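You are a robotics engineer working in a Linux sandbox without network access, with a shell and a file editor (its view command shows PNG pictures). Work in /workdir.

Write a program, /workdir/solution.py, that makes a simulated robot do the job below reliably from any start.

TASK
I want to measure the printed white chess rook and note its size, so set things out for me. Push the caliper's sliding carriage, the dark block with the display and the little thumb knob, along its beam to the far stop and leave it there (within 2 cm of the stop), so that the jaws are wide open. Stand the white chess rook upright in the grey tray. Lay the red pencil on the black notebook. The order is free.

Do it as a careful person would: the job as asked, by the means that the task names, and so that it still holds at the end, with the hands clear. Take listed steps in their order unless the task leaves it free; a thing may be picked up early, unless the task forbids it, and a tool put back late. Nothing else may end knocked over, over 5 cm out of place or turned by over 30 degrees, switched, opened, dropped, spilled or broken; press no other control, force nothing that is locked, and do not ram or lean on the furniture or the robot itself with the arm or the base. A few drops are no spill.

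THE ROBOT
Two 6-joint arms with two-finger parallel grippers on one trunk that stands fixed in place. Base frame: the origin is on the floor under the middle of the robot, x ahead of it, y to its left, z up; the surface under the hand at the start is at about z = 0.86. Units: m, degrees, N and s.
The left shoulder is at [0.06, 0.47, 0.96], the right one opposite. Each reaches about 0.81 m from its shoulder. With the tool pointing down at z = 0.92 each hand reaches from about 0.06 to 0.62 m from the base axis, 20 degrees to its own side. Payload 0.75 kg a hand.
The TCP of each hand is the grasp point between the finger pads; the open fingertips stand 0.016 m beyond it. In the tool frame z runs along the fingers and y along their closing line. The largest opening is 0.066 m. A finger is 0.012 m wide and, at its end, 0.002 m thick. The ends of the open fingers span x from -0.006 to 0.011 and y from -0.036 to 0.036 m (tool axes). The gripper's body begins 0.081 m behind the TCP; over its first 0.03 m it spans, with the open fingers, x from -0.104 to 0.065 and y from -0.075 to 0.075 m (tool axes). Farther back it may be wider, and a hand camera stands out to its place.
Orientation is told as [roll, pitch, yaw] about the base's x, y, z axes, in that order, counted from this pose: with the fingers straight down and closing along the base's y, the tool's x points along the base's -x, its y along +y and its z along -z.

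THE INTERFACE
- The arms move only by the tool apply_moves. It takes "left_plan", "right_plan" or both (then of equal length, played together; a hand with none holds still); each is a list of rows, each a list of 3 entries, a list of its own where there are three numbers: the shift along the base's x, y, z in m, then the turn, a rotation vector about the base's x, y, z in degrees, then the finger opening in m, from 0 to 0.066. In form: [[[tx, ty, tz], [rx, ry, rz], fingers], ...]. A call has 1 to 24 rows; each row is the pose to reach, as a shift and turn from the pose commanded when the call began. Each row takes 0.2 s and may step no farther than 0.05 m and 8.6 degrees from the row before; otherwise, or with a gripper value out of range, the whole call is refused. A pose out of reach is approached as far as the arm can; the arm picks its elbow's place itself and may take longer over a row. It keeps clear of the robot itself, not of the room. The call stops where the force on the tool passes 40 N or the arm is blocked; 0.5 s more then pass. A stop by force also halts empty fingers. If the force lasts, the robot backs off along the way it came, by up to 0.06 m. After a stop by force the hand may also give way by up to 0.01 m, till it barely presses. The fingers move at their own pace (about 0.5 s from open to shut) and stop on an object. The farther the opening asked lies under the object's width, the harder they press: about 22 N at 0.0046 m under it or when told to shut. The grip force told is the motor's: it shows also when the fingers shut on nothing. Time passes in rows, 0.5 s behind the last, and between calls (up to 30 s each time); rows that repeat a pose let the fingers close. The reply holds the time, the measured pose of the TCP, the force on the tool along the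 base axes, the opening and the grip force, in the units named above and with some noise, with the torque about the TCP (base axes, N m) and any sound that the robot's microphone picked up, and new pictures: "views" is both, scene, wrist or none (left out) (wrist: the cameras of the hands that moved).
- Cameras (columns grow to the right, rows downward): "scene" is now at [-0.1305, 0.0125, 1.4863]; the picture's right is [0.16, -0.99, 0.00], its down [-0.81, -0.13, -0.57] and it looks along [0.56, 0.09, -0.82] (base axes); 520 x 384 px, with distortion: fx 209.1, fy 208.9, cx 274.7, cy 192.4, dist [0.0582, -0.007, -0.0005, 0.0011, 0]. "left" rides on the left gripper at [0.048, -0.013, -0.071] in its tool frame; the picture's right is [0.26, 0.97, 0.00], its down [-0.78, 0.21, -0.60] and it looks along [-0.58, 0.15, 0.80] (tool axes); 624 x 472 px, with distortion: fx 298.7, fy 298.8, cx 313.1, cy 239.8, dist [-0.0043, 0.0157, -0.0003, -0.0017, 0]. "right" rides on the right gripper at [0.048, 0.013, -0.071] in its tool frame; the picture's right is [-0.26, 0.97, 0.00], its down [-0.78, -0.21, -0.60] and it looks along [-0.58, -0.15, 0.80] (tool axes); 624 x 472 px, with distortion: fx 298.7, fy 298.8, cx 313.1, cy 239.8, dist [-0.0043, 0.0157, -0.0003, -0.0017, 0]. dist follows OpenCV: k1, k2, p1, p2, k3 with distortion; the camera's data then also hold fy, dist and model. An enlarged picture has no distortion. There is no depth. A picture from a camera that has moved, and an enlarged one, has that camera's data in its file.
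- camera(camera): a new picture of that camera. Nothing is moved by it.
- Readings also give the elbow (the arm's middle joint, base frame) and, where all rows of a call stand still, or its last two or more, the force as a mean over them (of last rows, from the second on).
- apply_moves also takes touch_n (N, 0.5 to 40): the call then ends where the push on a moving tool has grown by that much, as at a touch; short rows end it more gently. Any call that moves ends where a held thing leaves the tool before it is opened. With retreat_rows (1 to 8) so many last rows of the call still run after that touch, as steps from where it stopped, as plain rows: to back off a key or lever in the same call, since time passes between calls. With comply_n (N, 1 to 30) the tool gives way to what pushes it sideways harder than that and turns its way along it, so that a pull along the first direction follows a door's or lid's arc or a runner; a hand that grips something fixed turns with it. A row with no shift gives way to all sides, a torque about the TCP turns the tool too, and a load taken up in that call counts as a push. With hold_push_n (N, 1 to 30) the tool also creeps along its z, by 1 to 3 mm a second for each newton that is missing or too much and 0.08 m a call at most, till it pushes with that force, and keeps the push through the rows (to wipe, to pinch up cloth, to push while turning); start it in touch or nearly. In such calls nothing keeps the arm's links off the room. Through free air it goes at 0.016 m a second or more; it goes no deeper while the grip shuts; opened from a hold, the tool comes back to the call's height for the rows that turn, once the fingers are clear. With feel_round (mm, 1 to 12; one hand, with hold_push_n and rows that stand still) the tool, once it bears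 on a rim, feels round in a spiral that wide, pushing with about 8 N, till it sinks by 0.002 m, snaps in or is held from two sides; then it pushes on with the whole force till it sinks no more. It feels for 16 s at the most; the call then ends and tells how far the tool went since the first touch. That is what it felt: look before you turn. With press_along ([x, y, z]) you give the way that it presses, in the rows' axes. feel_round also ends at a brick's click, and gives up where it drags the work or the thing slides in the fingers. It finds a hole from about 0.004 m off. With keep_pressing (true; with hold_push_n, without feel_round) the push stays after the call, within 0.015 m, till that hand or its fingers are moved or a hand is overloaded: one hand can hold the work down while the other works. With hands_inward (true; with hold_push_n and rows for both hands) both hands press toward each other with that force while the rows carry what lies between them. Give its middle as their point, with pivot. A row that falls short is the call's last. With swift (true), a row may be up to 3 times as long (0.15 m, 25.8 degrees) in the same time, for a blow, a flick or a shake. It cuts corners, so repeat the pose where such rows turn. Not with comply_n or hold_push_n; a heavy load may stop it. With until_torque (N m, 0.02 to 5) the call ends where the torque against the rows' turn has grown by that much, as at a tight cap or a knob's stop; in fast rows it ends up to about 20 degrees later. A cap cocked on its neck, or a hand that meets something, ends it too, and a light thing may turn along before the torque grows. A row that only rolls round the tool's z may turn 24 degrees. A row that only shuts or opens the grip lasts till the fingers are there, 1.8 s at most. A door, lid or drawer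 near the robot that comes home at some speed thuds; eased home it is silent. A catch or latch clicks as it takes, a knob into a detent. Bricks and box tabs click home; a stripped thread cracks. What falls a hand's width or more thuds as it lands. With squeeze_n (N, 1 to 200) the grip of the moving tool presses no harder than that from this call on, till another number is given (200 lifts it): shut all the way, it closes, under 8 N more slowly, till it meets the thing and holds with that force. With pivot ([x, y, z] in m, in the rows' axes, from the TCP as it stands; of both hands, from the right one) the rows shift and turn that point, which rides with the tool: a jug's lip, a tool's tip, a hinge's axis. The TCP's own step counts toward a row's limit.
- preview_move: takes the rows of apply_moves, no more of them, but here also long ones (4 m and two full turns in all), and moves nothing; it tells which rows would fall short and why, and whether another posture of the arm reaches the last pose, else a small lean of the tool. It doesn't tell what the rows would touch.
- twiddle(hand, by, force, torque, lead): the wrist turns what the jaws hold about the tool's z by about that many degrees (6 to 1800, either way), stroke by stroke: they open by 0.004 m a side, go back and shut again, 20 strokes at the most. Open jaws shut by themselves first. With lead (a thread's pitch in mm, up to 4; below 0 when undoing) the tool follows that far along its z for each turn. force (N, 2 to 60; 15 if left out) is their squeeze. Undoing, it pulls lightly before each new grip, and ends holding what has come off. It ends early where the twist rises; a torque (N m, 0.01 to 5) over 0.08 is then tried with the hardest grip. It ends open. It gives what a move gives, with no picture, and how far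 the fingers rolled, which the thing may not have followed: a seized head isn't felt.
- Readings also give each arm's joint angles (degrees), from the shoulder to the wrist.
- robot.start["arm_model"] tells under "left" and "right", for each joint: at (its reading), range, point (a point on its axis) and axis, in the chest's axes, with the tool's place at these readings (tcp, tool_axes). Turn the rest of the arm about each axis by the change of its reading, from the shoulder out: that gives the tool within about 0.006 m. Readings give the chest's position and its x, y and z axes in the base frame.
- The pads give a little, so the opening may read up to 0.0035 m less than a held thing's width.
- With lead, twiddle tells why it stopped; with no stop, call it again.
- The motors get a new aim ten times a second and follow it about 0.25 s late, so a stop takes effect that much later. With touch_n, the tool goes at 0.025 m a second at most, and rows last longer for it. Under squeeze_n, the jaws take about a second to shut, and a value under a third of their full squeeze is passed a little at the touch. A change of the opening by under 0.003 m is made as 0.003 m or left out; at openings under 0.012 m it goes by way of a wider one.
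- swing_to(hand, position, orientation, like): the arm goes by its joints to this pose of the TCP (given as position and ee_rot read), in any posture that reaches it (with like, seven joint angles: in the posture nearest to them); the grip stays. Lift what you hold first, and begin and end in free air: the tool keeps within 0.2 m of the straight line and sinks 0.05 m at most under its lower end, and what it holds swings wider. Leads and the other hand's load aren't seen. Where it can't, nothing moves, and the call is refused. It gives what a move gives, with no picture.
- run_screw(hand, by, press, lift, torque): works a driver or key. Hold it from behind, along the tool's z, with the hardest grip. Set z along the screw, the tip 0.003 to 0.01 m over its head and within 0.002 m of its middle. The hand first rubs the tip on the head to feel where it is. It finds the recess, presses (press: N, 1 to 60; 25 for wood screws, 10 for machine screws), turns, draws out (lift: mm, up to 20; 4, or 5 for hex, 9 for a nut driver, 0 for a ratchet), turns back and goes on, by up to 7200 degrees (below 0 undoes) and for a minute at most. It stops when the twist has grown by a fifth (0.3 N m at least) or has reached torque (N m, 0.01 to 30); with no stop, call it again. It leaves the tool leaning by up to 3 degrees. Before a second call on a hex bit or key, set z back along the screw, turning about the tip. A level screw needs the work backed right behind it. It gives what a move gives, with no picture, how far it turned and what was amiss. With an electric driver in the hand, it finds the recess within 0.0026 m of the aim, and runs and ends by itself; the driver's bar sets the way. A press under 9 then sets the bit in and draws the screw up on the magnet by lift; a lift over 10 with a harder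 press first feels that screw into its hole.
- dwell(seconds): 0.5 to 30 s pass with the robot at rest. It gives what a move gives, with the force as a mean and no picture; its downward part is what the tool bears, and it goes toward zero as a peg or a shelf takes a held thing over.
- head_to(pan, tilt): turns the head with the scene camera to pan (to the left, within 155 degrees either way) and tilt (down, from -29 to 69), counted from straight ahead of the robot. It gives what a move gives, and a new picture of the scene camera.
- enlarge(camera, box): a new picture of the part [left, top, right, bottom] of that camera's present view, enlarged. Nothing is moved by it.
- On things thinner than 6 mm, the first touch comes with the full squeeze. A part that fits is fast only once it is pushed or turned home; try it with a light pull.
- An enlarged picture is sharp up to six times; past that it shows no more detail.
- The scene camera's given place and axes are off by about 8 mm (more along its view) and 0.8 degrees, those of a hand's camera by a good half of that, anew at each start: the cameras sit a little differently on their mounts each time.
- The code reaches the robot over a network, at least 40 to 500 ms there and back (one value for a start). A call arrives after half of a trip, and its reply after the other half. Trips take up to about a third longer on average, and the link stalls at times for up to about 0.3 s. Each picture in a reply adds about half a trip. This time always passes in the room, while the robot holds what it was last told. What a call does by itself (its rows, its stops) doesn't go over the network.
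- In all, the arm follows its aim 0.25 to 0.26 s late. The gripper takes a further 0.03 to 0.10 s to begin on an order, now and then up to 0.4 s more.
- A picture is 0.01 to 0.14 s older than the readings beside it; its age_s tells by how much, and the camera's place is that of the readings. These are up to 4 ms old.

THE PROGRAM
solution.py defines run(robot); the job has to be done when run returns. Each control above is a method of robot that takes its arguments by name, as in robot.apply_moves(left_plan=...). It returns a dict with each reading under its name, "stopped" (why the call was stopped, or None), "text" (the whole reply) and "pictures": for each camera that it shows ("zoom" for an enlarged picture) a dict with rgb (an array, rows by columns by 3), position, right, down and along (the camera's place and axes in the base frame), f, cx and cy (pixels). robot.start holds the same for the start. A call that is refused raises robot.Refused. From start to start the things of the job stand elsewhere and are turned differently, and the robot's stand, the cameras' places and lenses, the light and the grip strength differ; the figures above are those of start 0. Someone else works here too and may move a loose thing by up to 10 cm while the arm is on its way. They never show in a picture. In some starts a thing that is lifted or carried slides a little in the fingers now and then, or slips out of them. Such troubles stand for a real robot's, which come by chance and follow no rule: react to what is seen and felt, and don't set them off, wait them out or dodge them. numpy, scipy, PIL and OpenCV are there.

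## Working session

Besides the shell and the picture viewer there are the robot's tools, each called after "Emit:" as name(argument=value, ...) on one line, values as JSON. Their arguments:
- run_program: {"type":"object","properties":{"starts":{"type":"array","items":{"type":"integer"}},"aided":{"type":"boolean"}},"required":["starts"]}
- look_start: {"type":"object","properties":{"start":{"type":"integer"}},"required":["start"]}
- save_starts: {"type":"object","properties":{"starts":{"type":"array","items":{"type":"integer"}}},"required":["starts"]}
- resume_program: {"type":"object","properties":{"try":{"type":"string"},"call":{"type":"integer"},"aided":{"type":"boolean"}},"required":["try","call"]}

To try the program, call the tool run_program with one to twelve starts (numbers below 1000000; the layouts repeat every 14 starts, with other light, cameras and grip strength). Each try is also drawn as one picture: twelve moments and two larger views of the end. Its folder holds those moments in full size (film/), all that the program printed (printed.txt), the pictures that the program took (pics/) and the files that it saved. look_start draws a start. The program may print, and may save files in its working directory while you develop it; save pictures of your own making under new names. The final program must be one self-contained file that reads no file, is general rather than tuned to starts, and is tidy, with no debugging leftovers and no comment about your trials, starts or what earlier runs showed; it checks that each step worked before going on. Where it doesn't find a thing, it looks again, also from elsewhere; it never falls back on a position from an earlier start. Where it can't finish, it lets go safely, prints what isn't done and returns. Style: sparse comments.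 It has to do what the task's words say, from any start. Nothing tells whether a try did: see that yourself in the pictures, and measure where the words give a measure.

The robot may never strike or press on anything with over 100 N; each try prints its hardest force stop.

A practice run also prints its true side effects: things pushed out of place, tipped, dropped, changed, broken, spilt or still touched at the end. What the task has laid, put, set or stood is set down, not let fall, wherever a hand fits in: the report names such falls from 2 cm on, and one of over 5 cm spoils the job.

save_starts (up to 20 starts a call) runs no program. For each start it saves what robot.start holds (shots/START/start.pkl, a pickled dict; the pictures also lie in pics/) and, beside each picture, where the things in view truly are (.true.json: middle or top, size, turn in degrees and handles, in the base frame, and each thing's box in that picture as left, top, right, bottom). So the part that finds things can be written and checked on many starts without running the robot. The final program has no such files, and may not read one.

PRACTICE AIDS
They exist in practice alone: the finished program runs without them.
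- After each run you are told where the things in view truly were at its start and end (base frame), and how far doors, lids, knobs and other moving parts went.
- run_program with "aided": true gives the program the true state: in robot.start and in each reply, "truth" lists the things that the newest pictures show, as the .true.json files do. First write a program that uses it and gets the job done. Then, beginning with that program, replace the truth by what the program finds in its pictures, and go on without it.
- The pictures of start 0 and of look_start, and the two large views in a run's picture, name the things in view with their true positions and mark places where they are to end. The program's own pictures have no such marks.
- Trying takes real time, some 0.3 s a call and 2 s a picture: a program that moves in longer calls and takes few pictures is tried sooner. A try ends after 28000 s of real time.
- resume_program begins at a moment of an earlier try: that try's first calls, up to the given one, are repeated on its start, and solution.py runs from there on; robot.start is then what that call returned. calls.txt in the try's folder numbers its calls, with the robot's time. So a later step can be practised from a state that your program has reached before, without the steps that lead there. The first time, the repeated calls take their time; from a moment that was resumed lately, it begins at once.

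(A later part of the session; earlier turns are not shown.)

```bash
cd /workdir && sed -n 520,1000p solution.py
```

```text
        light, warm, tint = (r + g + b) / 3, r - b, 0.6 * r - g + 0.4 * b
        wood = (warm > 0.2) & (warm < 0.8) & (np.abs(tint) < 0.12) & (light > 4.3)
        usual = [np.median(h[wood]) for h in (light, warm, tint)] if wood.mean() > 0.02 else (5.2, 0.45, 0.0)
        light, warm, tint = light - usual[0], warm - usual[1], tint - usual[2]
        self.grey = ramp(warm, -0.14, -0.28) * ramp(warm, -0.85, -0.65) * ramp(np.abs(tint), 0.22, 0.12)
        self.white = self.grey * ramp(light, -0.2, 0.1)
        self.red = ramp(tint, 0.07, 0.22) * ramp(r - b, -0.1, 0.1) * ramp(g - b, 0.55, 0.35)
        self.foreign = (np.abs(warm - 0.03) > 0.18) | (np.abs(tint) > 0.1)


class Grid:
    """Cells on the bench, onto which pictures are drawn as if seen from above."""

    def __init__(self, low, high, cell):
        self.low, self.cell = np.array(low[:2], float), cell
        self.xy = np.stack(np.meshgrid(*(np.arange(low[k], high[k], cell) for k in (0, 1)), indexing="ij"), -1)

    def draw(self, view, image, z, unknown=np.nan):
        at = view.project(np.dstack([self.xy, np.full(self.xy.shape[:2], z)])).astype(np.float32)
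        return cv2.remap(image.astype(np.float32), at[..., 0], at[..., 1], cv2.INTER_LINEAR, borderValue=unknown)

    def value(self, layer, points):
        cells = np.moveaxis((points[..., :2] - self.low) / self.cell, -1, 0)
        return ndimage.map_coordinates(layer, cells, order=1, mode="nearest")

    @staticmethod
    def within(offsets, yaw, half):
        return (np.abs(offsets @ euler([0, 0, yaw])[:2, :2]) <= half).all(-1)

    def offsets(self, half):
        n = int(np.hypot(*half) / self.cell) + 2
        return np.stack(np.meshgrid(*[np.arange(-n, n + 1) * self.cell] * 2, indexing="ij"), -1)

    @staticmethod
    def mean(layer, window):
        return cv2.filter2D(layer, -1, (window / window.sum()).astype(np.float32))

    def peaks(self, scores, yaws, apart, count):
        """The best (score, xy, yaw) within the arms' reach in layers of scores, one layer a yaw."""
        best, turn, found = np.max(scores, 0), np.argmax(scores, 0), []
        best[np.all([np.linalg.norm(self.xy - at[:2], axis=-1) > REACH for at in SHOULDER.values()], 0)] = -1
        for _ in range(count):
            at = np.unravel_index(best.argmax(), best.shape)
            found.append((float(best[at]), self.xy[at], yaws[turn[at]]))
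            best[self.within(self.xy - self.xy[at], yaws[turn[at]], apart)] = -1
        return found

    def bars(self, evidence, half, gap, rim, step, count):
        """The rectangles that best stand out from their surroundings, as (score, xy, yaw)."""
        offsets, yaws, scores = self.offsets(half + gap + rim), np.arange(0, 180, step), []
        for yaw in yaws:
            outer = self.within(offsets, yaw, half + gap + rim) & ~self.within(offsets, yaw, half + gap)
            scores.append(self.mean(evidence, self.within(offsets, yaw, half)) - self.mean(evidence, outer))
        return self.peaks(scores, yaws, np.maximum(half, 0.02), count)


def find_pencil(edges, grid, z):
    """The straight red bar of the pencil's size, which may bear a white gleam, as (score, place)."""
    colours = Colours(edges.view)
    red, white = (grid.draw(edges.view, np.where(edges.blind, np.nan, c), z + PENCIL.height / 2)
                  for c in (colours.red, colours.white))
    paint = np.maximum(red, 0.7 * white * (ndimage.maximum_filter(np.nan_to_num(red), int(0.03 / grid.cell)) > 0.4))
    score, xy, yaw = grid.bars(np.nan_to_num(paint, nan=0.15), PENCIL.paint, 0.0, 0.009, 3, 1)[0]
    weight = np.nan_to_num(paint) * grid.within(grid.xy - xy, yaw, PENCIL.paint + [0, 0.005])
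    if weight.sum() * grid.cell ** 2 < 1e-4:
        return 0.0, upright(xy, yaw, z)
    points, weight = grid.xy[weight > 0], weight[weight > 0]
    mean = np.average(points, 0, weight)
    way = np.linalg.eigh(np.cov(points.T, aweights=weight))[1][:, 1]
    return score, upright(mean + way * ((xy - mean) @ way), bearing(way), z)


def centre_pencil(edges, place):
    """The place shifted along the pencil to fit the end of its paint that is nearer the camera, if in sight."""
    way = np.sign(local(place, edges.view.origin)[0])
    along = way * np.arange(PENCIL.paint[0] - 0.045, PENCIL.paint[0] + 0.04, 0.001)
    pixels = edges.view.project(world(place, [(x, y, PENCIL.height / 2) for x in along for y in (-0.003, 0, 0.003)]))
    u, v = np.clip(np.round(pixels), 0, edges.view.size - 1).astype(int).T
    red = np.where(edges.usable(pixels), Colours(edges.view).red[v, u], np.nan).reshape(-1, 3).max(1)
    drops = np.nan_to_num([red[k - 16:k].mean() - red[k:k + 6].mean() for k in range(16, len(red) - 6)])
    if drops.max() < 0.4:
        return None
    return world(place, [along[16 + drops.argmax()] - way * PENCIL.paint[0], 0, 0]), place[1]


def find_caliper(edges, places, slides, radius, spread, sigma):
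    """Fits the beam and the carriage's position on it, as (score, place, caliper)."""
    fits = [(*edges.locate(c, places, radius, spread, sigma, keep=1), c) for c in map(Caliper, slides)]
    _, place, caliper = max(fits, key=lambda f: f[0])
    for step in (0.002, 0.0007):
        options = [Caliper(s) for s in np.clip(caliper.slid + step * np.arange(-5, 6), 0, Caliper.travel)]
        pairs = [(c, (world(place, [k * (caliper.slid - c.slid), 0, 0]), place[1])) for c in options for k in (0, 1)]
        caliper, place = max(pairs, key=lambda pair: edges.score(*pair))
        place = edges.refine(caliper, place, np.array(spread), (3, 2, 2))
    return edges.score(caliper, place), place, caliper


def find_held_rook(edges, hand, held):
    """Where the rook now sits in the tool frame; it may have slid or swung about the pads."""
    place, guesses = compose(hand, held), []
    head = world(place, ROOK.head)
    for swing in np.arange(-25, 26, 5):
        turn = Rotation.from_rotvec(swing * hand[1][:, 1], degrees=True).as_matrix()
        swung = head + turn @ (place[0] - head), turn @ place[1]
        guesses += varied(swung, edges.view.origin, (-0.006, 0, 0.006), [0])
    score, found = edges.locate(PLAIN_ROOK, guesses, 0.015, [0.005, 0.005, 0.005, 4, 4, 0], 4.0)
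    return relative(hand, found) if score > 0.45 else held


def varied(place, eye, depths, turns):
    """Guesses round a place: nearer and farther from the eye, and turned about the vertical."""
    return [(place[0] + d * unit(place[0] - eye), euler([0, 0, t]) @ place[1]) for d in depths for t in turns]


class Survey:
    """What the pictures show of the bench; things that they don't show are None."""
    LOW, HIGH = (0.13, -0.46), (0.78, 0.68)
    LEEWAY = [0.015, 0.015, 0.015, 1, 1, 8]

    def __init__(self, edges, zoom):
        self.grid = Grid(self.LOW, self.HIGH, 0.003)
        self.notebook = self.tray = self.caliper = self.slid = self.pencil = self.rook = None
        self.search(edges, zoom)
        self.skyline = self.find_heights()

    @property
    def complete(self):
        return all((self.notebook, self.tray, self.caliper, self.pencil, self.rook))

    def search(self, edges, zoom):
        """Looks in this view for what is still missing."""
        self.edges, self.view, self.colours = edges, edges.view, Colours(edges.view)
        self.notebook = self.notebook or self.find_box(NOTEBOOK)
        self.tray = self.tray or self.find_box(TRAY)
        if not self.caliper:
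            self.caliper, self.slid = self.find_caliper()
        self.pencil = self.pencil or self.find_pencil()
        self.rook = self.rook or self.find_rook(zoom) or self.find_fallen_rook(zoom)

    def onto(self, place, z):
        return self.view.at_height(self.view.project(place[0]), z), place[1]

    def grounded(self, place, height=0.0):
        """The place moved along the line of sight till it is this high over what the thing rests on."""
        for below, half, z in ((self.notebook, NOTEBOOK.half, NOTEBOOK.height), (self.tray, TRAY.half, TRAY.floor)):
            raised = self.onto(place, TABLE + z + height)
            if below and (np.abs(local(below, raised[0])[:2]) < half).all():
                return raised
        return self.onto(place, TABLE + height)

    def rims(self, shape, count):
        """The grey rectangles of the shape's size with the clearest four edges, as (score, xy, yaw)."""
        grid, z, yaws = self.grid, TABLE + shape.height, np.arange(0, 180, 5)
        points = np.dstack([grid.xy, np.full(grid.xy.shape[:2], z)])
        pixels, maps, lines = self.view.project(points), self.edges.oriented(1.5), {}
        u, v = np.moveaxis(np.clip(np.round(pixels + 1), 0, self.view.size + 1).astype(int), -1, 0)
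        for yaw in yaws:
            way = self.view.project(points + 0.001 * heading(yaw)) - pixels
            lines[yaw] = maps[Edges.bins(np.stack([-way[..., 1], way[..., 0]], -1)), v, u]
        grey, offsets, scores = grid.draw(self.view, self.colours.grey, z, 0.0), grid.offsets(shape.half), []
        for yaw in yaws:
            score = 0.1 + grid.mean(grey, grid.within(offsets, yaw, shape.half))
            for turn in range(4):
                (length, distance), along = np.roll(shape.half, turn), yaw + 90 * turn
                side = grid.within(offsets - distance * heading(along + 90)[:2], along, (length, 0.002))
                score = score * (0.1 + grid.mean(lines[along % 180], side))
            scores.append(score)
        return grid.peaks(scores, yaws, (0.02, 0.02), count)

    def find_box(self, shape):
        for rim, xy, yaw in self.rims(shape, 6):
            guesses = varied(upright(xy, yaw), self.view.origin, (-0.03, 0, 0.03), [0, 3, -3])
            score, place = self.edges.locate(shape, guesses, 0.012, self.LEEWAY, 1.5, keep=3)
            if score > 0.62 and score + 0.7 * rim > 0.96:
                return self.onto(place, TABLE)
        return None

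    def find_caliper(self):
        grey = self.grid.draw(self.view, np.where(self.edges.blind, 0.4, self.colours.grey), TABLE + 0.004, 0.4)
        fits = [(fill, *find_caliper(self.edges, [upright(xy, yaw + turn + d) for turn in (0, 180) for d in (-3, 0, 3)],
                                     np.linspace(0, Caliper.travel, 9), 0.03, self.LEEWAY, 1.5))
                for fill, xy, yaw in self.grid.bars(grey, np.array([0.1, 0.009]), 0.004, 0.012, 5, 3)]
        fill, score, place, caliper = max(fits, key=lambda f: f[0] + 2 * f[1])
        return (self.onto(place, TABLE), caliper.slid) if score > 0.6 and score + fill > 1.4 else (None, None)

    def find_pencil(self):
        score, pencil = find_pencil(self.edges, Grid(self.LOW, self.HIGH, 0.002), TABLE)
        return self.grounded(pencil) if score > 0.56 else None

    def white_spots(self, height):
        white = self.grid.draw(self.view, self.colours.white * ~self.edges.blind, TABLE + height, 0.0)
        white = ndimage.gaussian_filter(white, 2.0)
        return self.grid.xy[(white == ndimage.maximum_filter(white, 9)) & (white > 0.1)]

    def find_rook(self, zoom):
        fits = [self.edges.locate(ROOK, [upright(xy, a) for a in range(0, 72, 12)], 0.015, self.LEEWAY, 1.0, keep=1)
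                for xy in self.white_spots(0.05)]
        for _, place in sorted(fits, key=lambda f: -f[0])[:4]:
            close = zoom(place[0] + 0.025 * UP)
            score, place = close.locate(ROOK, varied(place, close.view.origin, [0], range(0, 72, 8)), 0.01, self.LEEWAY)
            if score > 0.6:
                return self.grounded(place)
        return None

    def find_fallen_rook(self, zoom):
        white = self.grid.draw(self.view, self.colours.white * ~self.edges.blind, TABLE + 0.024, 0.0)
        fits = []
        for fill, xy, _ in self.grid.bars(white, np.array([0.024, 0.007]), 0.011, 0.009, 15, 5):
            close = zoom(np.r_[xy, TABLE + 0.02])
            tilts = [ROOK.flat, 180]
            if self.tray:
                close.blind |= TRAY.screen(close.view, self.tray, xy)
                tilts += ROOK.propped if TRAY.gap(local(self.tray, np.r_[xy, TABLE])) < 0.04 else ()
            for tilt in tilts:
                guesses = [ROOK.tilted(xy, yaw, tilt) for yaw in (range(0, 360, 10) if tilt < 180 else [180])]
                leeway = self.LEEWAY[:3] + [5, 5, 8] if tilt in ROOK.propped else self.LEEWAY
                score, place = close.locate(PLAIN_ROOK, guesses, 0.025, leeway, 3.0, 6)
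                fits.append((score + 0.3 * fill - 0.04 * (tilt != ROOK.flat), place))
        score, place = max(fits, key=lambda f: f[0])
        return self.grounded(place, ROOK.rest(place[1])) if score > 0.84 else None

    def find_heights(self):
        """How tall something may be at each cell, for all that this view tells; below 0 off the bench."""
        foreign = ndimage.binary_fill_holes(ndimage.binary_closing(self.colours.foreign, iterations=2))
        layers = [self.grid.draw(self.view, foreign, TABLE + z, 0.0) > 0.5 for z in np.arange(0.004, 0.1, 0.004)]
        off_bench = np.cumprod(layers[0] | (self.grid.draw(self.view, self.edges.blind, TABLE, 1.0) > 0), 0)
        return np.where(off_bench, -0.01, 0.004 * np.cumprod(layers, 0).sum(0))

    def relief(self, but_rook=False):
        """The heights, with those of the known things put right."""
        heights = self.skyline.copy()

        def fill(place, half, height, centre=(0, 0, 0)):
            if place:
                heights[self.grid.within(self.grid.xy - world(place, centre)[:2], yaw_of(place), half)] = height

        if self.rook and stands(self.rook):
            fill(self.rook, ROOK.half + 0.006, 0.0)
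        else:
            fill(self.rook, (0.036, 0.025), 0.0, (0, 0, 0.027))
        fill(self.pencil, PENCIL.half + 0.008, PENCIL.height)
        fill(self.notebook, NOTEBOOK.half + 0.015, NOTEBOOK.height)
        fill(self.caliper, Caliper.half + 0.006, Caliper.height)
        fill(self.tray, TRAY.half + 0.012, 0.0)
        fill(self.tray, TRAY.half + 0.003, TRAY.height)
        fill(self.tray, TRAY.half - 0.006, TRAY.floor)
        if not but_rook:
            fill(self.rook, ROOK.half + 0.006, ROOK.height, (0, 0, 0.027))
        return heights


# ---------------------------------------------------------------- arms

class Link:
    """The robot, with its latest readings."""

    def __init__(self, robot):
        self.robot, self.state = robot, robot.start

    def call(self, name, **arguments):
        try:
            reply = getattr(self.robot, name)(**arguments)
        except self.robot.Refused as refusal:
            raise Trouble(f"{name} was refused: {refusal}") from None
        if "left_position" in reply:
            self.state = reply
        return reply


class Arm:
    LEEWAY = [0.012, 0.012, 0.012, 3, 3, 8]

    def __init__(self, link, side):
        self.link, self.side = link, side
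        self.opening, self.load = WIDE, None
        self.lens, self.lens_score = LENS + [0, -0.013 if side == "left" else 0.013, 0], 0.55
        self.look()

    def read(self, name):
        return self.link.state[f"{self.side}_{name}"]

    @property
    def pose(self):
        return np.r_[self.read("position"), self.read("ee_rot")]

    @property
    def frame(self):
        return self.pose[:3], axes(self.pose)

    def calibrate(self, view):
        """Finds from the open fingertips where the camera really sits on the hand."""
        if self.read("grip_width") > WIDE - 0.003 and self.lens_score < 0.88:
            guesses = varied(self.frame, view.origin, np.arange(-0.012, 0.0121, 0.002), [0])
            score, place = Edges(view).locate(Fingers(self.read("grip_width")), guesses, 0.012, [0.005] * 3 + [0] * 3)
            if score > self.lens_score:
                self.lens, self.lens_score = local(place, view.origin), score

    def look(self, held=None, unseen=0.12):
        """The hand camera's edges, less the fingers and the held (shape, place in the tool frame)."""
        view = View(self.link.call("camera", camera=self.side)["pictures"][self.side])
        self.calibrate(view)
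        view.origin = world(self.frame, self.lens)
        blind = Fingers(self.read("grip_width")).cover(view, self.frame)
        if held:
            blind |= held[0].cover(view, compose(self.frame, held[1]))
        return Edges(view, blind, unseen)

    def spot(self, shape, place, radius, turns=(-3, 0, 3), held=None):
        """Looks for the shape within `radius` of where it is expected, as (score, place)."""
        small = shape.half[0] < 0.03
        edges, level = self.look(held, 0.6 if small else 0.12), place[0][2]
        eye, sigma = edges.view.origin, 2.0 if small else 3.0
        guesses = varied(place, eye, np.linspace(-0.5, 0.5, 7 if radius > 0.025 else 3) * radius, turns)
        first = edges.locate(shape, guesses, radius, self.LEEWAY, sigma, 6, level)
        second = edges.locate(shape, varied(first[1], eye, (-0.006, 0, 0.006), (-2, 0, 2)), 0.005, self.LEEWAY)
        score, found = max(first, second, key=lambda f: f[0])
        return score * (abs(found[0][2] - level) < 0.04), found

    def levelled(self, place):
        """The place without the part of its error that comes from the hand's unread tilt."""
        turn = Rotation.align_vectors([UP], [place[1][:, 2]])[0].as_matrix()
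        return self.pose[:3] + turn @ (place[0] - self.pose[:3]), turn @ place[1]

    def play(self, start, poses, **options):
        rows = [[[float(v) for v in p[:3] - start[:3]],
                 [float(v) for v in Rotation.from_matrix(axes(p) @ axes(start).T).as_rotvec(degrees=True)],
                 float(self.opening)] for p in poses]
        reply = self.link.call("apply_moves", **{f"{self.side}_plan": rows}, **options)
        if self.load and not self.holds(self.load):
            self.load = None
            raise Trouble(f"the {self.side} hand has lost its hold")
        if reply["stopped"]:
            raise Trouble(f"the {self.side} arm was stopped: {reply['stopped']}")

    def move(self, *targets, speed=0.18):
        """Straight lines through the targets, each eased at both ends."""
        path = [self.pose]
        for target in targets:
            path += way(self.side, path[-1], target, speed)
        path.append(path[-1])
        for i in range(0, len(path) - 1, 24):
            self.play(path[i], path[i + 1:i + 25])

    def settle(self, target, tolerance=0.002, speed=0.08, tries=6):
        """Moves to the target and takes up what the joints' friction leaves over."""
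        for _ in range(tries):
            off = target - self.pose
            if np.linalg.norm(off[:3]) < tolerance and np.abs(wrap(off[3:])).max() < 1.2 + 200 * tolerance:
                break
            self.move(target, speed=speed)
            short = self.pose[2] - target[2]
            if short > max(0.005, -off[2] - 0.002) and self.read("ft_force")[2] > 11:
                raise Trouble("something is in the way under the hand")

    def fingers(self, opening):
        self.opening, self.load = opening, None
        self.play(self.pose, [self.pose] * 4)

    def grip(self, width):
        """Shuts the fingers and tells whether they hold a thing of this width; if so, each move checks that."""
        wide = self.opening
        self.fingers(0.0)
        if self.holds(width):
            self.load = width
        else:
            self.fingers(wide)
        return self.load is not None

    def ease(self):
        """Takes the push off; the joints' friction keeps the hand where it is."""
        self.play(self.pose, [shifted(self.pose, 0.005 * UP)])

    def rise(self, height):
        self.settle(shifted(self.pose, height * UP), 0.006)

    def press(self, force, shift=(0, 0, 0), rows=6):
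        """Pushes down with this force, which stays on, while moving by `shift`."""
        here = self.pose
        self.play(here, [shifted(here, np.array(shift) * (k + 1) / rows) for k in range(rows)],
                  hold_push_n=force, press_along=[0, 0, -1], keep_pressing=True)

    def sink(self, force, lowest=-np.inf):
        """Sinks gently till the hand bears on something; one stall alone may be the joints' friction."""
        stalls = 0
        for _ in range(30):
            before = self.pose[2]
            self.press(force + stalls)
            if self.pose[2] < lowest:
                raise Trouble("nothing bears the hand where it should")
            stalls = stalls + 1 if before - self.pose[2] < 0.0012 else 0
            if stalls == 2:
                return

    def touch_down(self, expected, leeway):
        for force in (3, 6):
            self.sink(force, expected - leeway)
            if self.pose[2] < expected + leeway:
                return
        raise Trouble("something is in the way under the hand")

    def holds(self, width):
        return abs(self.read("grip_width") - width) < 0.002 + 0.3 * width

    def let_go(self):
        """Lowers whatever is still in the fingers till it bears on something, and opens them."""
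        if self.opening == 0 and self.read("grip_width") > 0.003:
            self.sink(4)
            self.ease()
            self.fingers(min(WIDE, self.read("grip_width") + 0.02))

    def park(self):
        self.let_go()
        here, park = self.pose, PARK[self.side]
        if here[2] < TABLE + 0.15:
            out = shifted(backed(here, 0.035), 0.025 * UP)
            inward = unit((SHOULDER[self.side] - here[:3]) * [1, 1, 0]) * 0.04 * (posture(self.side, out)[0] > 0.54)
            clear = shifted(out, inward + max(0.02, TABLE + 0.14 - out[2]) * UP)
            self.move(shifted(here, 0.015 * UP), out, clear, speed=0.1)
        if np.linalg.norm(here[:3] - park[:3]) > 0.03:
            self.opening = WIDE
            self.move(park)


# ---------------------------------------------------------------- choosing poses

def facing(angles, point, distance, sight):
    """The pose with these angles whose camera has the point at this distance along `sight` (tool axes)."""
    pose = np.r_[point, angles]
    return shifted(pose, -axes(pose) @ (LENS + distance * unit(np.array(sight))))


def lookout(side, point, distance, like):
    """An easy pose well over the bench, turned about as `like`, that has the point in view."""
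    options = []
    for pitch, turn, more in itertools.product(range(-50, 1, 5), range(-180, 180, 15), np.arange(0, 0.1, 0.015)):
        pose = facing((0, pitch, like[5] + turn), point, distance + more, (-0.36, 0, 1))
        if pose[2] > TABLE + 0.1:
            options.append((strain(side, pose) + ((pitch - np.clip(like[4], -35, 0)) / 30) ** 2 + (turn / 90) ** 2
                            + (more / 0.06) ** 2, pose))
    return cheapest(options, "a look")[1]


def cheapest(options, purpose):
    best = min(options, key=lambda option: option[0], default=(np.inf,))
    if not np.isfinite(best[0]):
        raise Trouble(f"no pose in reach for {purpose}")
    return best


@lru_cache
def gripper_points(opening):
    """Points on the hand's outside, and in the space that the shutting fingers sweep, in the tool frame."""
    sections = np.array([(TIP, -0.003, 0.009, 0.003), (-0.014, -0.01, 0.016, 0.012), (-0.03, -0.014, 0.02, 0.02),
                         (-0.045, -0.018, 0.023, 0.04), (-0.07, -0.024, 0.028, 0.04)])
    fingers, swept = [], []
    for z in np.arange(TIP, -0.07, -0.008):
        back, front, thick = (np.interp(-z, -sections[:, 0], sections[:, k]) for k in (1, 2, 3))
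        across = opening / 2 + np.array([0, 0.5, 1]) * thick
        fingers += itertools.product((back, front), np.r_[-across, across], [z])
        swept += itertools.product(np.linspace(back, front, 5), np.linspace(-1, 1, 15) * (opening / 2 + 0.002), [z])
    body = itertools.product(np.linspace(-0.104, 0.065, 12), np.linspace(-0.075, 0.075, 11), (-0.081, -0.11))
    camera = itertools.product((0.035, 0.05, 0.065), (-0.03, -0.015, 0, 0.015, 0.03), (-0.064, -0.075))
    return np.array([*fingers, *body, *camera]), np.array(swept)


class Room:
    """The free space over the bench, and the (hand, pose) pairs that have been tried in it."""

    def __init__(self, survey, tried, but_rook=False):
        self.grid, self.tray, self.tried = survey.grid, survey.tray, tried
        self.heights = ndimage.maximum_filter(survey.relief(but_rook), 5)

    def cost(self, side, pose, opening):
        """How hard the pose and the way up from it are for the arm, and how near the hand comes to things."""
        effort = max(strain(side, pose), strain(side, shifted(pose, 0.055 * UP)))
        if not np.isfinite(effort):
            return effort
        hand, (outside, swept) = (pose[:3], axes(pose)), gripper_points(opening)
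        if self.tray and np.linalg.norm(pose[:3] - self.tray[0]) < 0.14:
            gap = TRAY.gap(local(self.tray, world(hand, swept))).min()
            effort += (max(0, 0.008 - gap) / 0.003) ** 2 if gap > 0.001 else np.inf
```

```bash
cd /workdir && sed -n 1000,1449p solution.py
```

```text
            effort += (max(0, 0.008 - gap) / 0.003) ** 2 if gap > 0.001 else np.inf
        repeats = sum(np.linalg.norm(old[:3] - pose[:3]) < 0.025 and np.abs(wrap(old - pose)[3:]).max() < 16
                      for arm, old in self.tried if arm == side)
        p = world(hand, outside)
        margin = np.minimum(0.015, 0.25 * (TIP - outside[:, 2]))
        lack = TABLE + self.grid.value(self.heights, p) + margin - p[:, 2]
        return effort + 0.7 * repeats + (max(0, lack.max()) / 0.018) ** 2

    def under(self, place, half):
        points = list(itertools.product(*(np.linspace(-h, h, int(h / 0.005) + 1) for h in half), [0]))
        return self.grid.value(self.heights, world(place, points))

    def tallest(self, poses, half):
        """The greatest height under a rectangle, in tool axes, that is carried through these poses."""
        return max(self.under((pose[:3], axes(pose)), half).max() for pose in poses)

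    def spots(self, near, sides, half, yaws=(0,)):
        """The places on the bench where this rectangle is clear of everything, the handiest for these arms first."""
        def remoteness(place):
            reach = max(np.linalg.norm(place[0] - SHOULDER[side]) for side in sides)
            return np.linalg.norm(place[0] - near[0]) + 2 * max(0.48, reach)

        cells = itertools.product(np.arange(0.29, 0.52, 0.04), np.arange(-0.4, 0.41, 0.05), yaws)
        places = [upright((x, y), yaw) for x, y, yaw in cells]
        return sorted((place for place in places if np.abs(self.under(place, half)).max() < 0.006), key=remoteness)


def plan_move(takes, puts, stops, purpose):
    """The cheapest (hold, take, put, spot); the spot is None unless the thing has to change hands there.

    takes and puts give a (cost, grip) for each way of holding; stops yields (spot, the same for that spot)."""
    def leg(first, second):
        return min((first[hold][0] + second[hold][0], hold) for hold in first)

    cost, hold = leg(takes, puts)
    options = [(cost, hold, takes[hold][1], puts[hold][1], None)]
    for spot, grips in stops if cost > DETOUR else ():
        cost, hold = leg(takes, grips)
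        options.append((cost + leg(grips, puts)[0] + DETOUR, hold, takes[hold][1], grips[hold][1], spot))
    return cheapest(options, purpose)[1:]


def rook_grip(head, pitch, yaw):
    pose = np.r_[head, 0, pitch, yaw]
    return shifted(pose, -axes(pose) @ PAD)


def plan_rook(room, rook, goal):
    """The hand and its pitch, its poses for taking the rook by the head and for standing it, and any spot between."""
    def grips(place):
        head, best = place[0] + ROOK.head, {}
        for side, pitch in itertools.product(SHOULDER, range(0, -61, -5)):
            poses = [rook_grip(head, pitch, bearing(head - SHOULDER[side]) + turn) for turn in range(-90, 91, 10)]
            costs = [room.cost(side, pose, ROOK_OPENING) for pose in poses]
            best[side, pitch] = min(costs) + ((pitch + 20) / 25) ** 2 / 2, poses[int(np.argmin(costs))]
        return best

    stops = ((spot, grips(spot)) for spot in room.spots(rook, SHOULDER, (0.04, 0.04))[:10])
    return plan_move(grips(rook), grips(goal), stops, "moving the rook")


def side_grip(place, point, pitch, spin, aside=0.0):
    """The pose with the fingertips on this point of the rook; pitch and spin count as if the rook stood."""
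    angles = Rotation.from_matrix(place[1] @ euler([0, pitch, spin])).as_euler("xyz", degrees=True)
    pose = np.r_[world(place, point), angles]
    return shifted(pose, -axes(pose) @ [PAD[0], aside, 0.008])


def plan_righting(room, rook, lift):
    """The hand, its side grip on the fallen rook, and a pose that stands it on a free spot, or lays it handier."""
    options, slopes = [], (50, 57, 64, 80, 95, 110, 125, 140)
    for side in SHOULDER:
        def cost(place, point, pitch, lean=0, aside=0.0):
            pose = side_grip(place, point, pitch, lean + 180 * (pitch > 0), aside)
            return room.cost(side, pose, SIDE_OPENING) + (lean / 25) ** 2 + (aside / 0.01) ** 2

        spots = [spot[0] for spot in room.spots(rook, [side], (0.045, 0.045))[:9]]
        laid = [ROOK.tilted(spot, yaw, ROOK.flat) for spot in spots for yaw in range(0, 360, 20)]
        laid = [(4 + 2 * min(cost(place, ROOK.head, 57), cost(place, ROOK.head, -64)), place) for place in laid]
        for point, sign, slope in itertools.product((ROOK.head, ROOK.waist), (1, -1), slopes):
            pitch, play = sign * slope, (SIDE_OPENING - ROOK.width(point)) / 2
            take, lean, aside = min((cost(rook, point, pitch, lean, aside), lean, aside)
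                                    for lean in range(-40, 41, 10) for aside in np.linspace(-play, play, 5))
            if not np.isfinite(take):
                continue
            ends = [(more, side_grip(place, point, pitch, 180 * (pitch > 0))) for more, place in laid if more < 8]
            slants = (0, 6, 12) if slope < 70 and point is ROOK.head else ()
            for spot, slant, yaw in itertools.product(spots, slants, range(0, 360, 20)):
                ends.append(((slant / 10) ** 2, side_grip(ROOK.tilted(spot, yaw, -slant * sign), point, pitch, 0)))
            for more, end in ends:
                put = more + room.cost(side, end, SIDE_OPENING) + (np.linalg.norm(end[:3] - rook[0]) / 0.25) ** 2
                options.append((take + put, side, (point, pitch, lean + 180 * (pitch > 0), aside), end))
    for total, side, grip, end in sorted(options, key=lambda option: option[0])[:200]:
        start, over = (np.r_[pose[:2], rook[0][2] + lift, pose[3:]] for pose in (side_grip(rook, *grip), end))
        if total + max(strain(side, pose) for pose in way(side, start, over, 0.2)) < 30:
            return side, grip, end
    raise Trouble("no hand can take up the fallen rook")


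def pencil_grip(place, roll, pitch, along, flip):
    """The pose with the jaws square to the pencil, `along` from its middle, and the fingertips on what it lies on."""
    closing = euler([roll, pitch, 0])[:, 1]
    yaw = yaw_of(place) + flip
    pose = np.r_[place[0] + along * heading(yaw), roll, pitch, yaw + 90 - bearing(closing)]
    pose = shifted(pose, -axes(pose) @ [PAD[0], 0, TIP - 0.004])
    tips = np.array([(x, 0, TIP) for x in (-0.003, 0.009)]) @ axes(pose).T
    pose[2] = place[0][2] - tips[:, 2].min()
    return pose


def plan_pencil(room, pencil, goal):
    """The hand and its hold, its turns for taking and for laying the pencil, and any spot between."""
    holds = list(itertools.product((0, -7, 7, -14, 14), range(-35, 21, 5), (0, -0.03, 0.03)))

    def grips(place, turns=(0, 180)):
        best = {}
        for side, hold in itertools.product(SHOULDER, holds):
            cost, turn = min((room.cost(side, pencil_grip(place, *hold, t), PENCIL_OPENING), t) for t in turns)
            best[side, hold] = cost + np.sum(np.divide(hold, (9, 22, 0.02)) ** 2) / 2, turn
        return best

    stops = ((spot, grips(spot)) for spot in room.spots(pencil, SHOULDER, PENCIL.half + 0.022, range(0, 180, 30))[:12])
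    return plan_move(grips(pencil), grips(goal, (-25, 25, 155, 205)), stops, "moving the pencil")


def carriage_pose(place, slid, pitch):
    """The pose with the fingertips on the carriage's top."""
    pose = np.r_[world(place, Caliper(slid).top), 0, pitch, yaw_of(place)]
    return shifted(pose, -axes(pose) @ [PAD[0], 0, TIP])


def plan_caliper(room, place):
    options = [(sum(room.cost(side, carriage_pose(place, slid, pitch), PUSH_OPENING) for slid in (0, Caliper.travel))
                + (pitch / 10) ** 2, side, pitch) for side in SHOULDER for pitch in range(-30, 21, 10)]
    return cheapest(options, "the caliper")[1:]


# ---------------------------------------------------------------- the job

class Job:
    TRIES = 8
    OUTLOOKS = [("left", 0.34, 0.12), ("right", 0.36, -0.16), ("left", 0.36, 0.38),
                ("right", 0.5, 0.02), ("left", 0.52, 0.1)]

    def __init__(self, robot):
        self.link = Link(robot)
        self.arms = {side: Arm(self.link, side) for side in SHOULDER}
        self.push, self.tried, self.dropped = 8, [], set()
        self.gazes = itertools.cycle([(6, 45), (11, 49), (2, 42)])

    def run(self):
        steps = {"the caliper's carriage is not at its far stop": (self.caliper_open, self.open_caliper),
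                 "the rook does not stand in the tray": (self.rook_in_tray, self.move_rook),
                 "the pencil does not lie on the notebook": (self.pencil_on_notebook, self.move_pencil)}
        tries, undone = dict.fromkeys(steps, 0), list(steps)
        self.withdraw()
        for _ in range(len(steps) * self.TRIES + 1):
            try:
                bench = self.survey()
                undone = [name for name, (done, _) in steps.items() if not done(bench)]
                name = min(undone, key=tries.get, default=None)
                if name is None or tries[name] == self.TRIES:
                    break
                tries[name] += 1
                steps[name][1](bench)
            except Trouble as trouble:
                print(f"Looking again: {trouble}.")
            self.withdraw()
        print("Not done: " + "; ".join(undone) + "." if undone else "All done.")

    def withdraw(self):
        for arm in self.arms.values():
            for _ in range(3):
                try:
                    arm.park()
                    break
                except Trouble as trouble:
                    print(f"While withdrawing, {trouble}.")

    # ------------------------------------------------------------ looking

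    def enlarge(self, camera, view, points):
        pixels = view.project(points)
        low = np.clip(pixels.min(0), 0, view.size - 30)
        box = np.r_[low, np.clip(pixels.max(0), low + 29, view.size)]
        return self.link.call("enlarge", camera=camera, box=[int(v) for v in box])["pictures"]["zoom"]

    def zoom(self, camera, view, point):
        reach = np.linalg.norm(point - view.origin) * np.array([0.17, 0.125, 0]) @ view.axes.T
        close = View(self.enlarge(camera, view, [point - reach, point + reach]))
        close.origin = view.origin
        return Edges(close, unseen=0.4)

    def survey(self):
        """Finds all things with the head's camera, and what that misses with the hands' from above."""
        pan, tilt = next(self.gazes)
        scene = View(self.link.call("head_to", pan=pan, tilt=tilt)["pictures"]["scene"])
        depth, cuts = (Survey.LOW[0], Survey.HIGH[0]), np.linspace(Survey.LOW[1], Survey.HIGH[1], 4)
        view = mosaic([self.enlarge("scene", scene, list(itertools.product(depth, span, [TABLE])))
                       for span in zip(cuts - 0.01, cuts[1:] + 0.01)])
        bench = Survey(Edges(view, view.rgb.max(-1) == 0, unseen=1.0), partial(self.zoom, "scene", scene))
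        for side, x, y in self.OUTLOOKS:
            if bench.complete:
                break
            arm = self.arms[side]
            try:
                arm.move(lookout(side, np.array([x, y, TABLE]), 0.4, PARK[side]))
                edges = arm.look(unseen=0.6)
                bench.search(edges, partial(self.zoom, side, edges.view))
            except Trouble as trouble:
                print(f"While looking round, {trouble}.")
            self.withdraw()
        return bench

    @staticmethod
    def caliper_open(bench):
        return bench.caliper is not None and bench.slid > Caliper.travel - 0.01

    def rook_in_tray(self, bench):
        if "rook" in self.dropped or not (bench.rook and bench.tray and stands(bench.rook)):
            return False
        return (np.abs(local(bench.tray, bench.rook[0])[:2]) < TRAY.half - 0.012).all()

    def pencil_on_notebook(self, bench):
        if "pencil" in self.dropped or not (bench.pencil and bench.notebook):
            return False
        ends = world(bench.pencil, np.array([[-1, 0, 0], [1, 0, 0]]) * PENCIL.half[0])
        return (np.abs(local(bench.notebook, ends)[:, :2]) < NOTEBOOK.half + 0.01).all()

    @staticmethod
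    def need(**things):
        for name, place in things.items():
            if place is None:
                raise Trouble(f"the {name} is not in sight")

    @staticmethod
    def seek(arm, name, point, distance, like, find):
        """Finds a thing with the hand's camera, from other sides if need be."""
        for more, turn in ((0.0, 0), (0.04, 45), (0.02, -45)):
            pose = lookout(arm.side, point, distance + more, like + [0, 0, 0, 0, abs(turn) / 3, turn])
            arm.move(shifted(arm.pose, max(0, TABLE + 0.12 - arm.pose[2]) * UP), pose)
            score, *found = find(0.07 + more)
            if score > 0.58:
                return found[0] if len(found) == 1 else found
        raise Trouble(f"the hand's camera doesn't find the {name}")

    @staticmethod
    def confirm(name, fit, least=0.55):
        if fit[0] < least:
            raise Trouble(f"the {name} is no longer where it was")
        return fit[1]

    # ------------------------------------------------------------ the caliper

    def open_caliper(self, bench):
        self.need(caliper=bench.caliper)
        side, pitch = plan_caliper(Room(bench, self.tried), bench.caliper)
        arm, place, slid = self.arms[side], bench.caliper, bench.slid

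        def fit(radius, slides):
            edges = arm.look()
            guesses = varied(place, edges.view.origin, np.linspace(-0.3, 0.3, 5) * radius, (-5, 0, 5))
            score, found, caliper = find_caliper(edges, guesses, slides, radius, arm.LEEWAY, 3.0)
            return score, (found, caliper.slid)

        place, slid = self.seek(arm, "caliper", world(place, [-0.04, 0, 0]), 0.22, carriage_pose(place, 0, pitch),
                                lambda radius: fit(radius, [slid]))
        if abs(wrap(yaw_of(place) - yaw_of(bench.caliper))) > 9:
            raise Trouble("the caliper has been turned")
        beam = yaw_of(bench.caliper) - yaw_of(place)  # the scene camera tells directions better than the wrist
        stroke_length = 0.0
        for _ in range(6):
            arm.opening = WIDE
            arm.settle(shifted(carriage_pose(place, 0, pitch), 0.04 * UP), 0.005, 0.12)
            before, likely = slid, np.linspace(slid, slid + stroke_length, 1 + int(stroke_length / 0.008))
            place, slid = self.confirm("caliper", fit(0.04, likely))
            if slid > Caliper.travel - 0.006:
                return
            slides = stroke_length > 0 and slid - before > 0.6 * min(stroke_length, Caliper.travel - before)
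            if stroke_length and not slides:
                self.push = min(self.push + 8, 30)
            stroke_length = min(Caliper.travel - slid + 0.006, 0.2 if slides else 0.025)
            self.slide(arm, carriage_pose(place, slid, pitch), stroke_length * heading(yaw_of(place) + beam))

    def slide(self, arm, start, shift):
        """Pushes the carriage along with the fingertips on its top, which also keeps the caliper in place."""
        arm.opening = PUSH_OPENING
        arm.move(shifted(start, 0.025 * UP), speed=0.12)
        arm.settle(shifted(start, 0.008 * UP), 0.003)
        arm.touch_down(start[2], 0.011)
        end = arm.pose[:3] + shift
        arm.press(self.push)
        for _ in range(4):
            rest = (end - arm.pose[:3]) * [1, 1, 0]
            if rest @ unit(shift) < 0.002:
                break
            rest *= min(1, 0.09 / np.linalg.norm(rest))
            arm.press(self.push, rest, int(np.linalg.norm(rest) / 0.004) + 1)
        arm.rise(0.03)

    # ------------------------------------------------------------ the rook

    def move_rook(self, bench):
        self.need(rook=bench.rook)
        room, floor = Room(bench, self.tried, but_rook=True), np.array([0, 0, TRAY.floor])
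        if not stands(bench.rook):
            return self.right_rook(room, bench.rook)
        self.need(tray=bench.tray)
        (side, _), take, put, spot = plan_rook(room, bench.rook, (world(bench.tray, floor), bench.tray[1]))
        course = way(side, take, backed(put, 0.065), 0.05)
        lift = np.clip(room.tallest(course, (0.03, 0.03)), TRAY.height, 0.065) + 0.018
        arm = self.arms[side]
        if not spot:
            find = partial(arm.spot, TRAY, bench.tray, turns=range(-8, 9, 4))
            tray = self.seek(arm, "tray", bench.tray[0], 0.24, put, find)
        rook = self.reach_rook(arm, ROOK, bench.rook, lambda place: rook_grip(world(place, ROOK.head), *take[4:]),
                               ROOK_OPENING)
        gripped = relative(arm.frame, rook)

        def approach():
            self.tried.append((side, put))
            if spot:
                return put, lift
            before = backed(rook_grip(world(tray, floor) + ROOK.head, *put[4:]), 0.065)
            before[2] = max(before[2], put[2] + 0.044)
            arm.move(np.r_[before[:2], max(before[2], arm.pose[2]), before[3:]], speed=0.12)
            arm.settle(before, 0.005, 0.06)
            held = find_held_rook(arm.look(unseen=0.6), arm.frame, gripped)
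            seen = self.confirm("tray", arm.spot(TRAY, tray, 0.035, held=(ROOK, held)), 0.45)
            return np.r_[world(seen, floor) - axes(put) @ held[0], put[3:]], 0.042

        self.carry(arm, "rook", ROOK.width(ROOK.head), ROOK_OPENING, lift, approach)

    def right_rook(self, room, rook):
        """Stands the fallen rook on a free spot, or first lays it so that a hand can."""
        lift = np.clip(room.tallest([np.r_[rook[0], 0, 0, 0]], (0.15, 0.15)), 0.02, 0.05) + 0.04
        side, grip, end = plan_righting(room, rook, lift)
        arm, point = self.arms[side], grip[0]

        def take(seen):
            turn = euler([0, 0, np.clip(wrap(bearing(seen[1][:, 2]) - bearing(rook[1][:, 2])), -12, 12)]) @ rook[1]
            return side_grip((world(seen, point) - turn @ point, turn), *grip)

        self.reach_rook(arm, PLAIN_ROOK, rook, take, SIDE_OPENING)
        self.carry(arm, "rook", ROOK.width(point), SIDE_OPENING, lift, lambda: (end, max(0.03, arm.pose[2] - end[2])))

    def reach_rook(self, arm, shape, rook, grip, opening):
        """Brings the open fingers round the rook's head, looking on the way; gives its place."""
        again = any(np.linalg.norm(old[:3] - grip(rook)[:3]) < 0.02 for _, old in self.tried)
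        self.tried.append((arm.side, grip(rook)))
        turns = range(0, 72, 9) if shape is ROOK else range(-16, 17, 8)
        seen = self.seek(arm, "rook", world(rook, [0, 0, 0.03]), 0.18, grip(rook),
                         partial(arm.spot, shape, rook, turns=turns))
        if np.linalg.norm((seen[0] - rook[0])[:2]) > 0.05 and not again:
            raise Trouble("the rook has moved")
        pose = grip(seen)
        arm.move(shifted(backed(pose, 0.07), max(0.015, TABLE + 0.1 - backed(pose, 0.07)[2]) * UP), speed=0.12)
        for distance, tolerance, radius in ((0.045, 0.004, 0.03), (0.0, 0.003, 0.015)):
            arm.settle(backed(grip(seen), distance), tolerance, 0.06, 4)
            seen = self.confirm("rook", arm.spot(shape, seen, radius, range(-12, 13, 6)), 0.5)
            arm.opening = opening
        arm.settle(grip(seen))
        return seen

    def carry(self, arm, name, width, opening, lift, approach):
        """Grips and lifts the thing and sets it down where `approach` says, or else back where it was."""
        home = arm.pose
        if not arm.grip(width):
            raise Trouble(f"the fingers missed the {name}")
        for goal in (approach, approach, lambda: (home, lift)):
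            try:
                arm.rise(max(0, home[2] + lift - arm.pose[2]))
                self.set_down(arm, *goal(), opening)
                return self.dropped.discard(name)
            except Trouble as trouble:
                if not arm.load:
                    self.dropped.add(name)
                    raise Trouble(f"the {name} has left the fingers") from None
                print(f"With the {name} in hand, {trouble}.")

    @staticmethod
    def set_down(arm, pose, height, opening):
        arm.move(shifted(pose, height * UP), speed=0.1)
        arm.settle(shifted(pose, 0.75 * height * UP), 0.004, 0.06)
        arm.settle(shifted(pose, 0.01 * UP), 0.004, 0.06, tries=3)
        if arm.pose[2] > pose[2] + 0.018:
            raise Trouble("something is in the way under it")
        arm.touch_down(pose[2], 0.018)
        arm.ease()
        arm.fingers(opening)

    # ------------------------------------------------------------ the pencil

    def move_pencil(self, bench):
        self.need(pencil=bench.pencil, notebook=bench.notebook)
        room, pencil, cover = Room(bench, self.tried), bench.pencil, np.array([0, 0, NOTEBOOK.height])

        def top(notebook):
            return world(notebook, cover), notebook[1]

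        (side, hold), flip, turn, spot = plan_pencil(room, pencil, top(bench.notebook))
        put = pencil_grip(spot or top(bench.notebook), *hold, turn)
        course = way(side, pencil_grip(pencil, *hold, flip), put, 0.05)
        lift = np.clip(room.tallest(course, PENCIL.half + 0.02), 0.02, 0.06) + 0.028
        arm = self.arms[side]

        def fit(radius, ends=True):
            edges, grid = arm.look(), Grid(pencil[0] - radius - 0.1, pencil[0] + radius + 0.1, 0.0015)
            score, found = find_pencil(edges, grid, pencil[0][2])
            found = upright(found[0], yaw_of(pencil) + wrap(yaw_of(found) - yaw_of(pencil), 180), found[0][2])
            abreast = world(found, local(found, pencil[0]) * [1, 0, 0]), found[1]
            return score, (centre_pencil(edges, found) or found) if ends else abreast

        def grip(height=0.0):
            return shifted(pencil_grip(pencil, *hold, flip), height * UP)

        def follow(seen):
            if np.linalg.norm(seen[0] - pencil[0]) > 0.035 or abs(wrap(yaw_of(seen) - yaw_of(pencil))) > 12:
                raise Trouble("the pencil has moved")
            return seen

        self.tried.append((side, grip()))
        if not spot:
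            find = partial(arm.spot, NOTEBOOK, bench.notebook, turns=range(-8, 9, 4))
            notebook = arm.levelled(self.seek(arm, "notebook", bench.notebook[0], 0.33, put, find))
        pencil = self.seek(arm, "pencil", pencil[0], 0.24, grip(), fit)
        end = world(pencil, np.sign(pencil[1][:, 0] @ axes(grip())[:, 0]) * PENCIL.paint[0] * np.array([1, 0, 0]))
        arm.move(facing(grip()[3:], end, 0.155, (-0.25, 0, 1)))
        pencil = follow(self.confirm("pencil", fit(0.02)))
        arm.opening = PENCIL_OPENING
        arm.move(grip(0.06), speed=0.1)
        arm.settle(grip(0.025), 0.004)
        pencil = follow(self.confirm("pencil", fit(0.02, ends=False)))
        arm.settle(grip(0.014))
        arm.touch_down(grip()[2], 0.018)
        held = PENCIL, relative(arm.frame, (pencil[0] + (arm.pose[2] - grip()[2]) * UP, pencil[1]))

        def approach():
            if spot:
                return put, lift
            height = lift - NOTEBOOK.height
            arm.move(shifted(pencil_grip(top(notebook), *hold, turn), height * UP), speed=0.14)
            seen = self.confirm("notebook", arm.spot(NOTEBOOK, notebook, 0.02, held=held), 0.4)
            return pencil_grip(top(((notebook[0] + seen[0]) / 2, seen[1])), *hold, turn), height

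        self.carry(arm, "pencil", 0.0075, 0.02, lift, approach)


def run(robot):
    Job(robot).run()
```

```bash
cd /workdir && cp solution.py dev/final_028.py && rm -rf /tmp/src_028 && cp -r src /tmp/src_028
```

```text
(no output)
```

Emit:
run_program(starts=[114])

```text
start 114: the program ran to its end; ended at 298 s after 151 calls; force stops 0; side effects: none; picture: runs/028_start114/film.png
truly, at the start (base frame, m): caliper slider middle [0.373, -0.259, 0.868], slid to 0.0 (shut 0.0, open 0.12); chess rook middle [0.519, -0.071, 0.884], turned -147.0 degrees; parts tray top [0.636, 0.074, 0.864], turned 158.0 degrees; pencil middle [0.429, 0.05, 0.864], turned 76.0 degrees; notebook middle [0.408, 0.282, 0.866], turned 114.0 degrees; caliper middle [0.39, -0.195, 0.862], turned 90.0 degrees; corner bracket middle [0.565, -0.18, 0.88], turned 106.0 degrees; chess pawn middle [0.615, -0.135, 0.882], turned -55.0 degrees; bearing drawer middle [0.444, -0.105, 0.715], slid to 0.0 (shut 0.0, open 0.336); tinned lamp board middle [0.615, -0.25, 0.866], turned -86.0 degrees; parts tray middle [0.636, 0.074, 0.874], turned 158.0 degrees; pasted sensor board middle [0.615, -0.35, 0.866], turned -96.0 degrees; soldering iron middle [0.641, 0.2, 0.899], turned -90.0 degrees
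truly, at the end (base frame, m): caliper slider middle [0.374, -0.136, 0.868], slid to 0.12 (shut 0.0, open 0.12); chess rook middle [0.633, 0.073, 0.888], turned -132.0 degrees; parts tray top [0.636, 0.074, 0.864], turned 158.0 degrees; pencil middle [0.406, 0.282, 0.877], turned 178.0 degrees; notebook middle [0.408, 0.279, 0.866], turned 115.0 degrees; mug middle [0.4, -0.682, 0.907], turned 90.0 degrees
truly, parts that move: caliper slider slides from 0 (shut) to 120 (open) mm: 0 at the start, 0 to 120 on the way, 120 at the end; bearing drawer slides from 0 (shut) to 336 (open) mm: 0 at the start, 0 to 0 on the way, 0 at the end; reflow plate power switch turns from 0 (shut) to 44 (open) degrees: -0 at the start, -0 to -0 on the way, -0 at the end; pulley drawer slides from 0 (shut) to 336 (open) mm: 0 at the start, 0 to 0 on the way, 0 at the end; nozzle drawer slides from 0 (shut) to 336 (open) mm: 0 at the start, 0 to 0 on the way, 0 at the end; soldering station heat dial turns from 0 (shut) to 120 (open) degrees: 0 at the start, 0 to 0 on the way, 0 at the end; soldering station power switch turns from 0 (shut) to 44 (open) degrees: -0 at the start, -0 to -0 on the way, -0 at the end; hand tool drawer slides from 0 (shut) to 336 (open) mm: 0 at the start, 0 to 0 on the way, 0 at the end
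Looking again: the pencil is no longer where it was.
All done.
```

```bash
cd /workdir && ls runs/028_start114 && cat runs/028_start114/printed.txt | head -30; sed -n 1,200p runs/028_start114/calls.txt | cut -c1-140 | awk 'NR%6==0' | head -40
```

```text
calls.txt
film
film.png
pics
printed.txt
solution.py
Looking again: the pencil is no longer where it was.
All done.
6 12.0 s enlarge
12 27.8 s camera
18 36.0 s apply_moves
24 47.3 s apply_moves
30 54.8 s apply_moves
36 69.7 s apply_moves
42 76.8 s apply_moves
48 89.3 s head_to
54 106.9 s apply_moves
60 116.8 s apply_moves
66 125.1 s apply_moves
72 135.3 s apply_moves
78 142.4 s apply_moves
84 152.1 s apply_moves
90 164.2 s enlarge
96 181.0 s camera
102 194.2 s apply_moves
108 206.3 s apply_moves
114 225.8 s apply_moves
120 236.8 s apply_moves
126 245.3 s apply_moves
132 257.3 s camera
138 266.8 s apply_moves
144 277.1 s apply_moves
150 285.9 s enlarge
```

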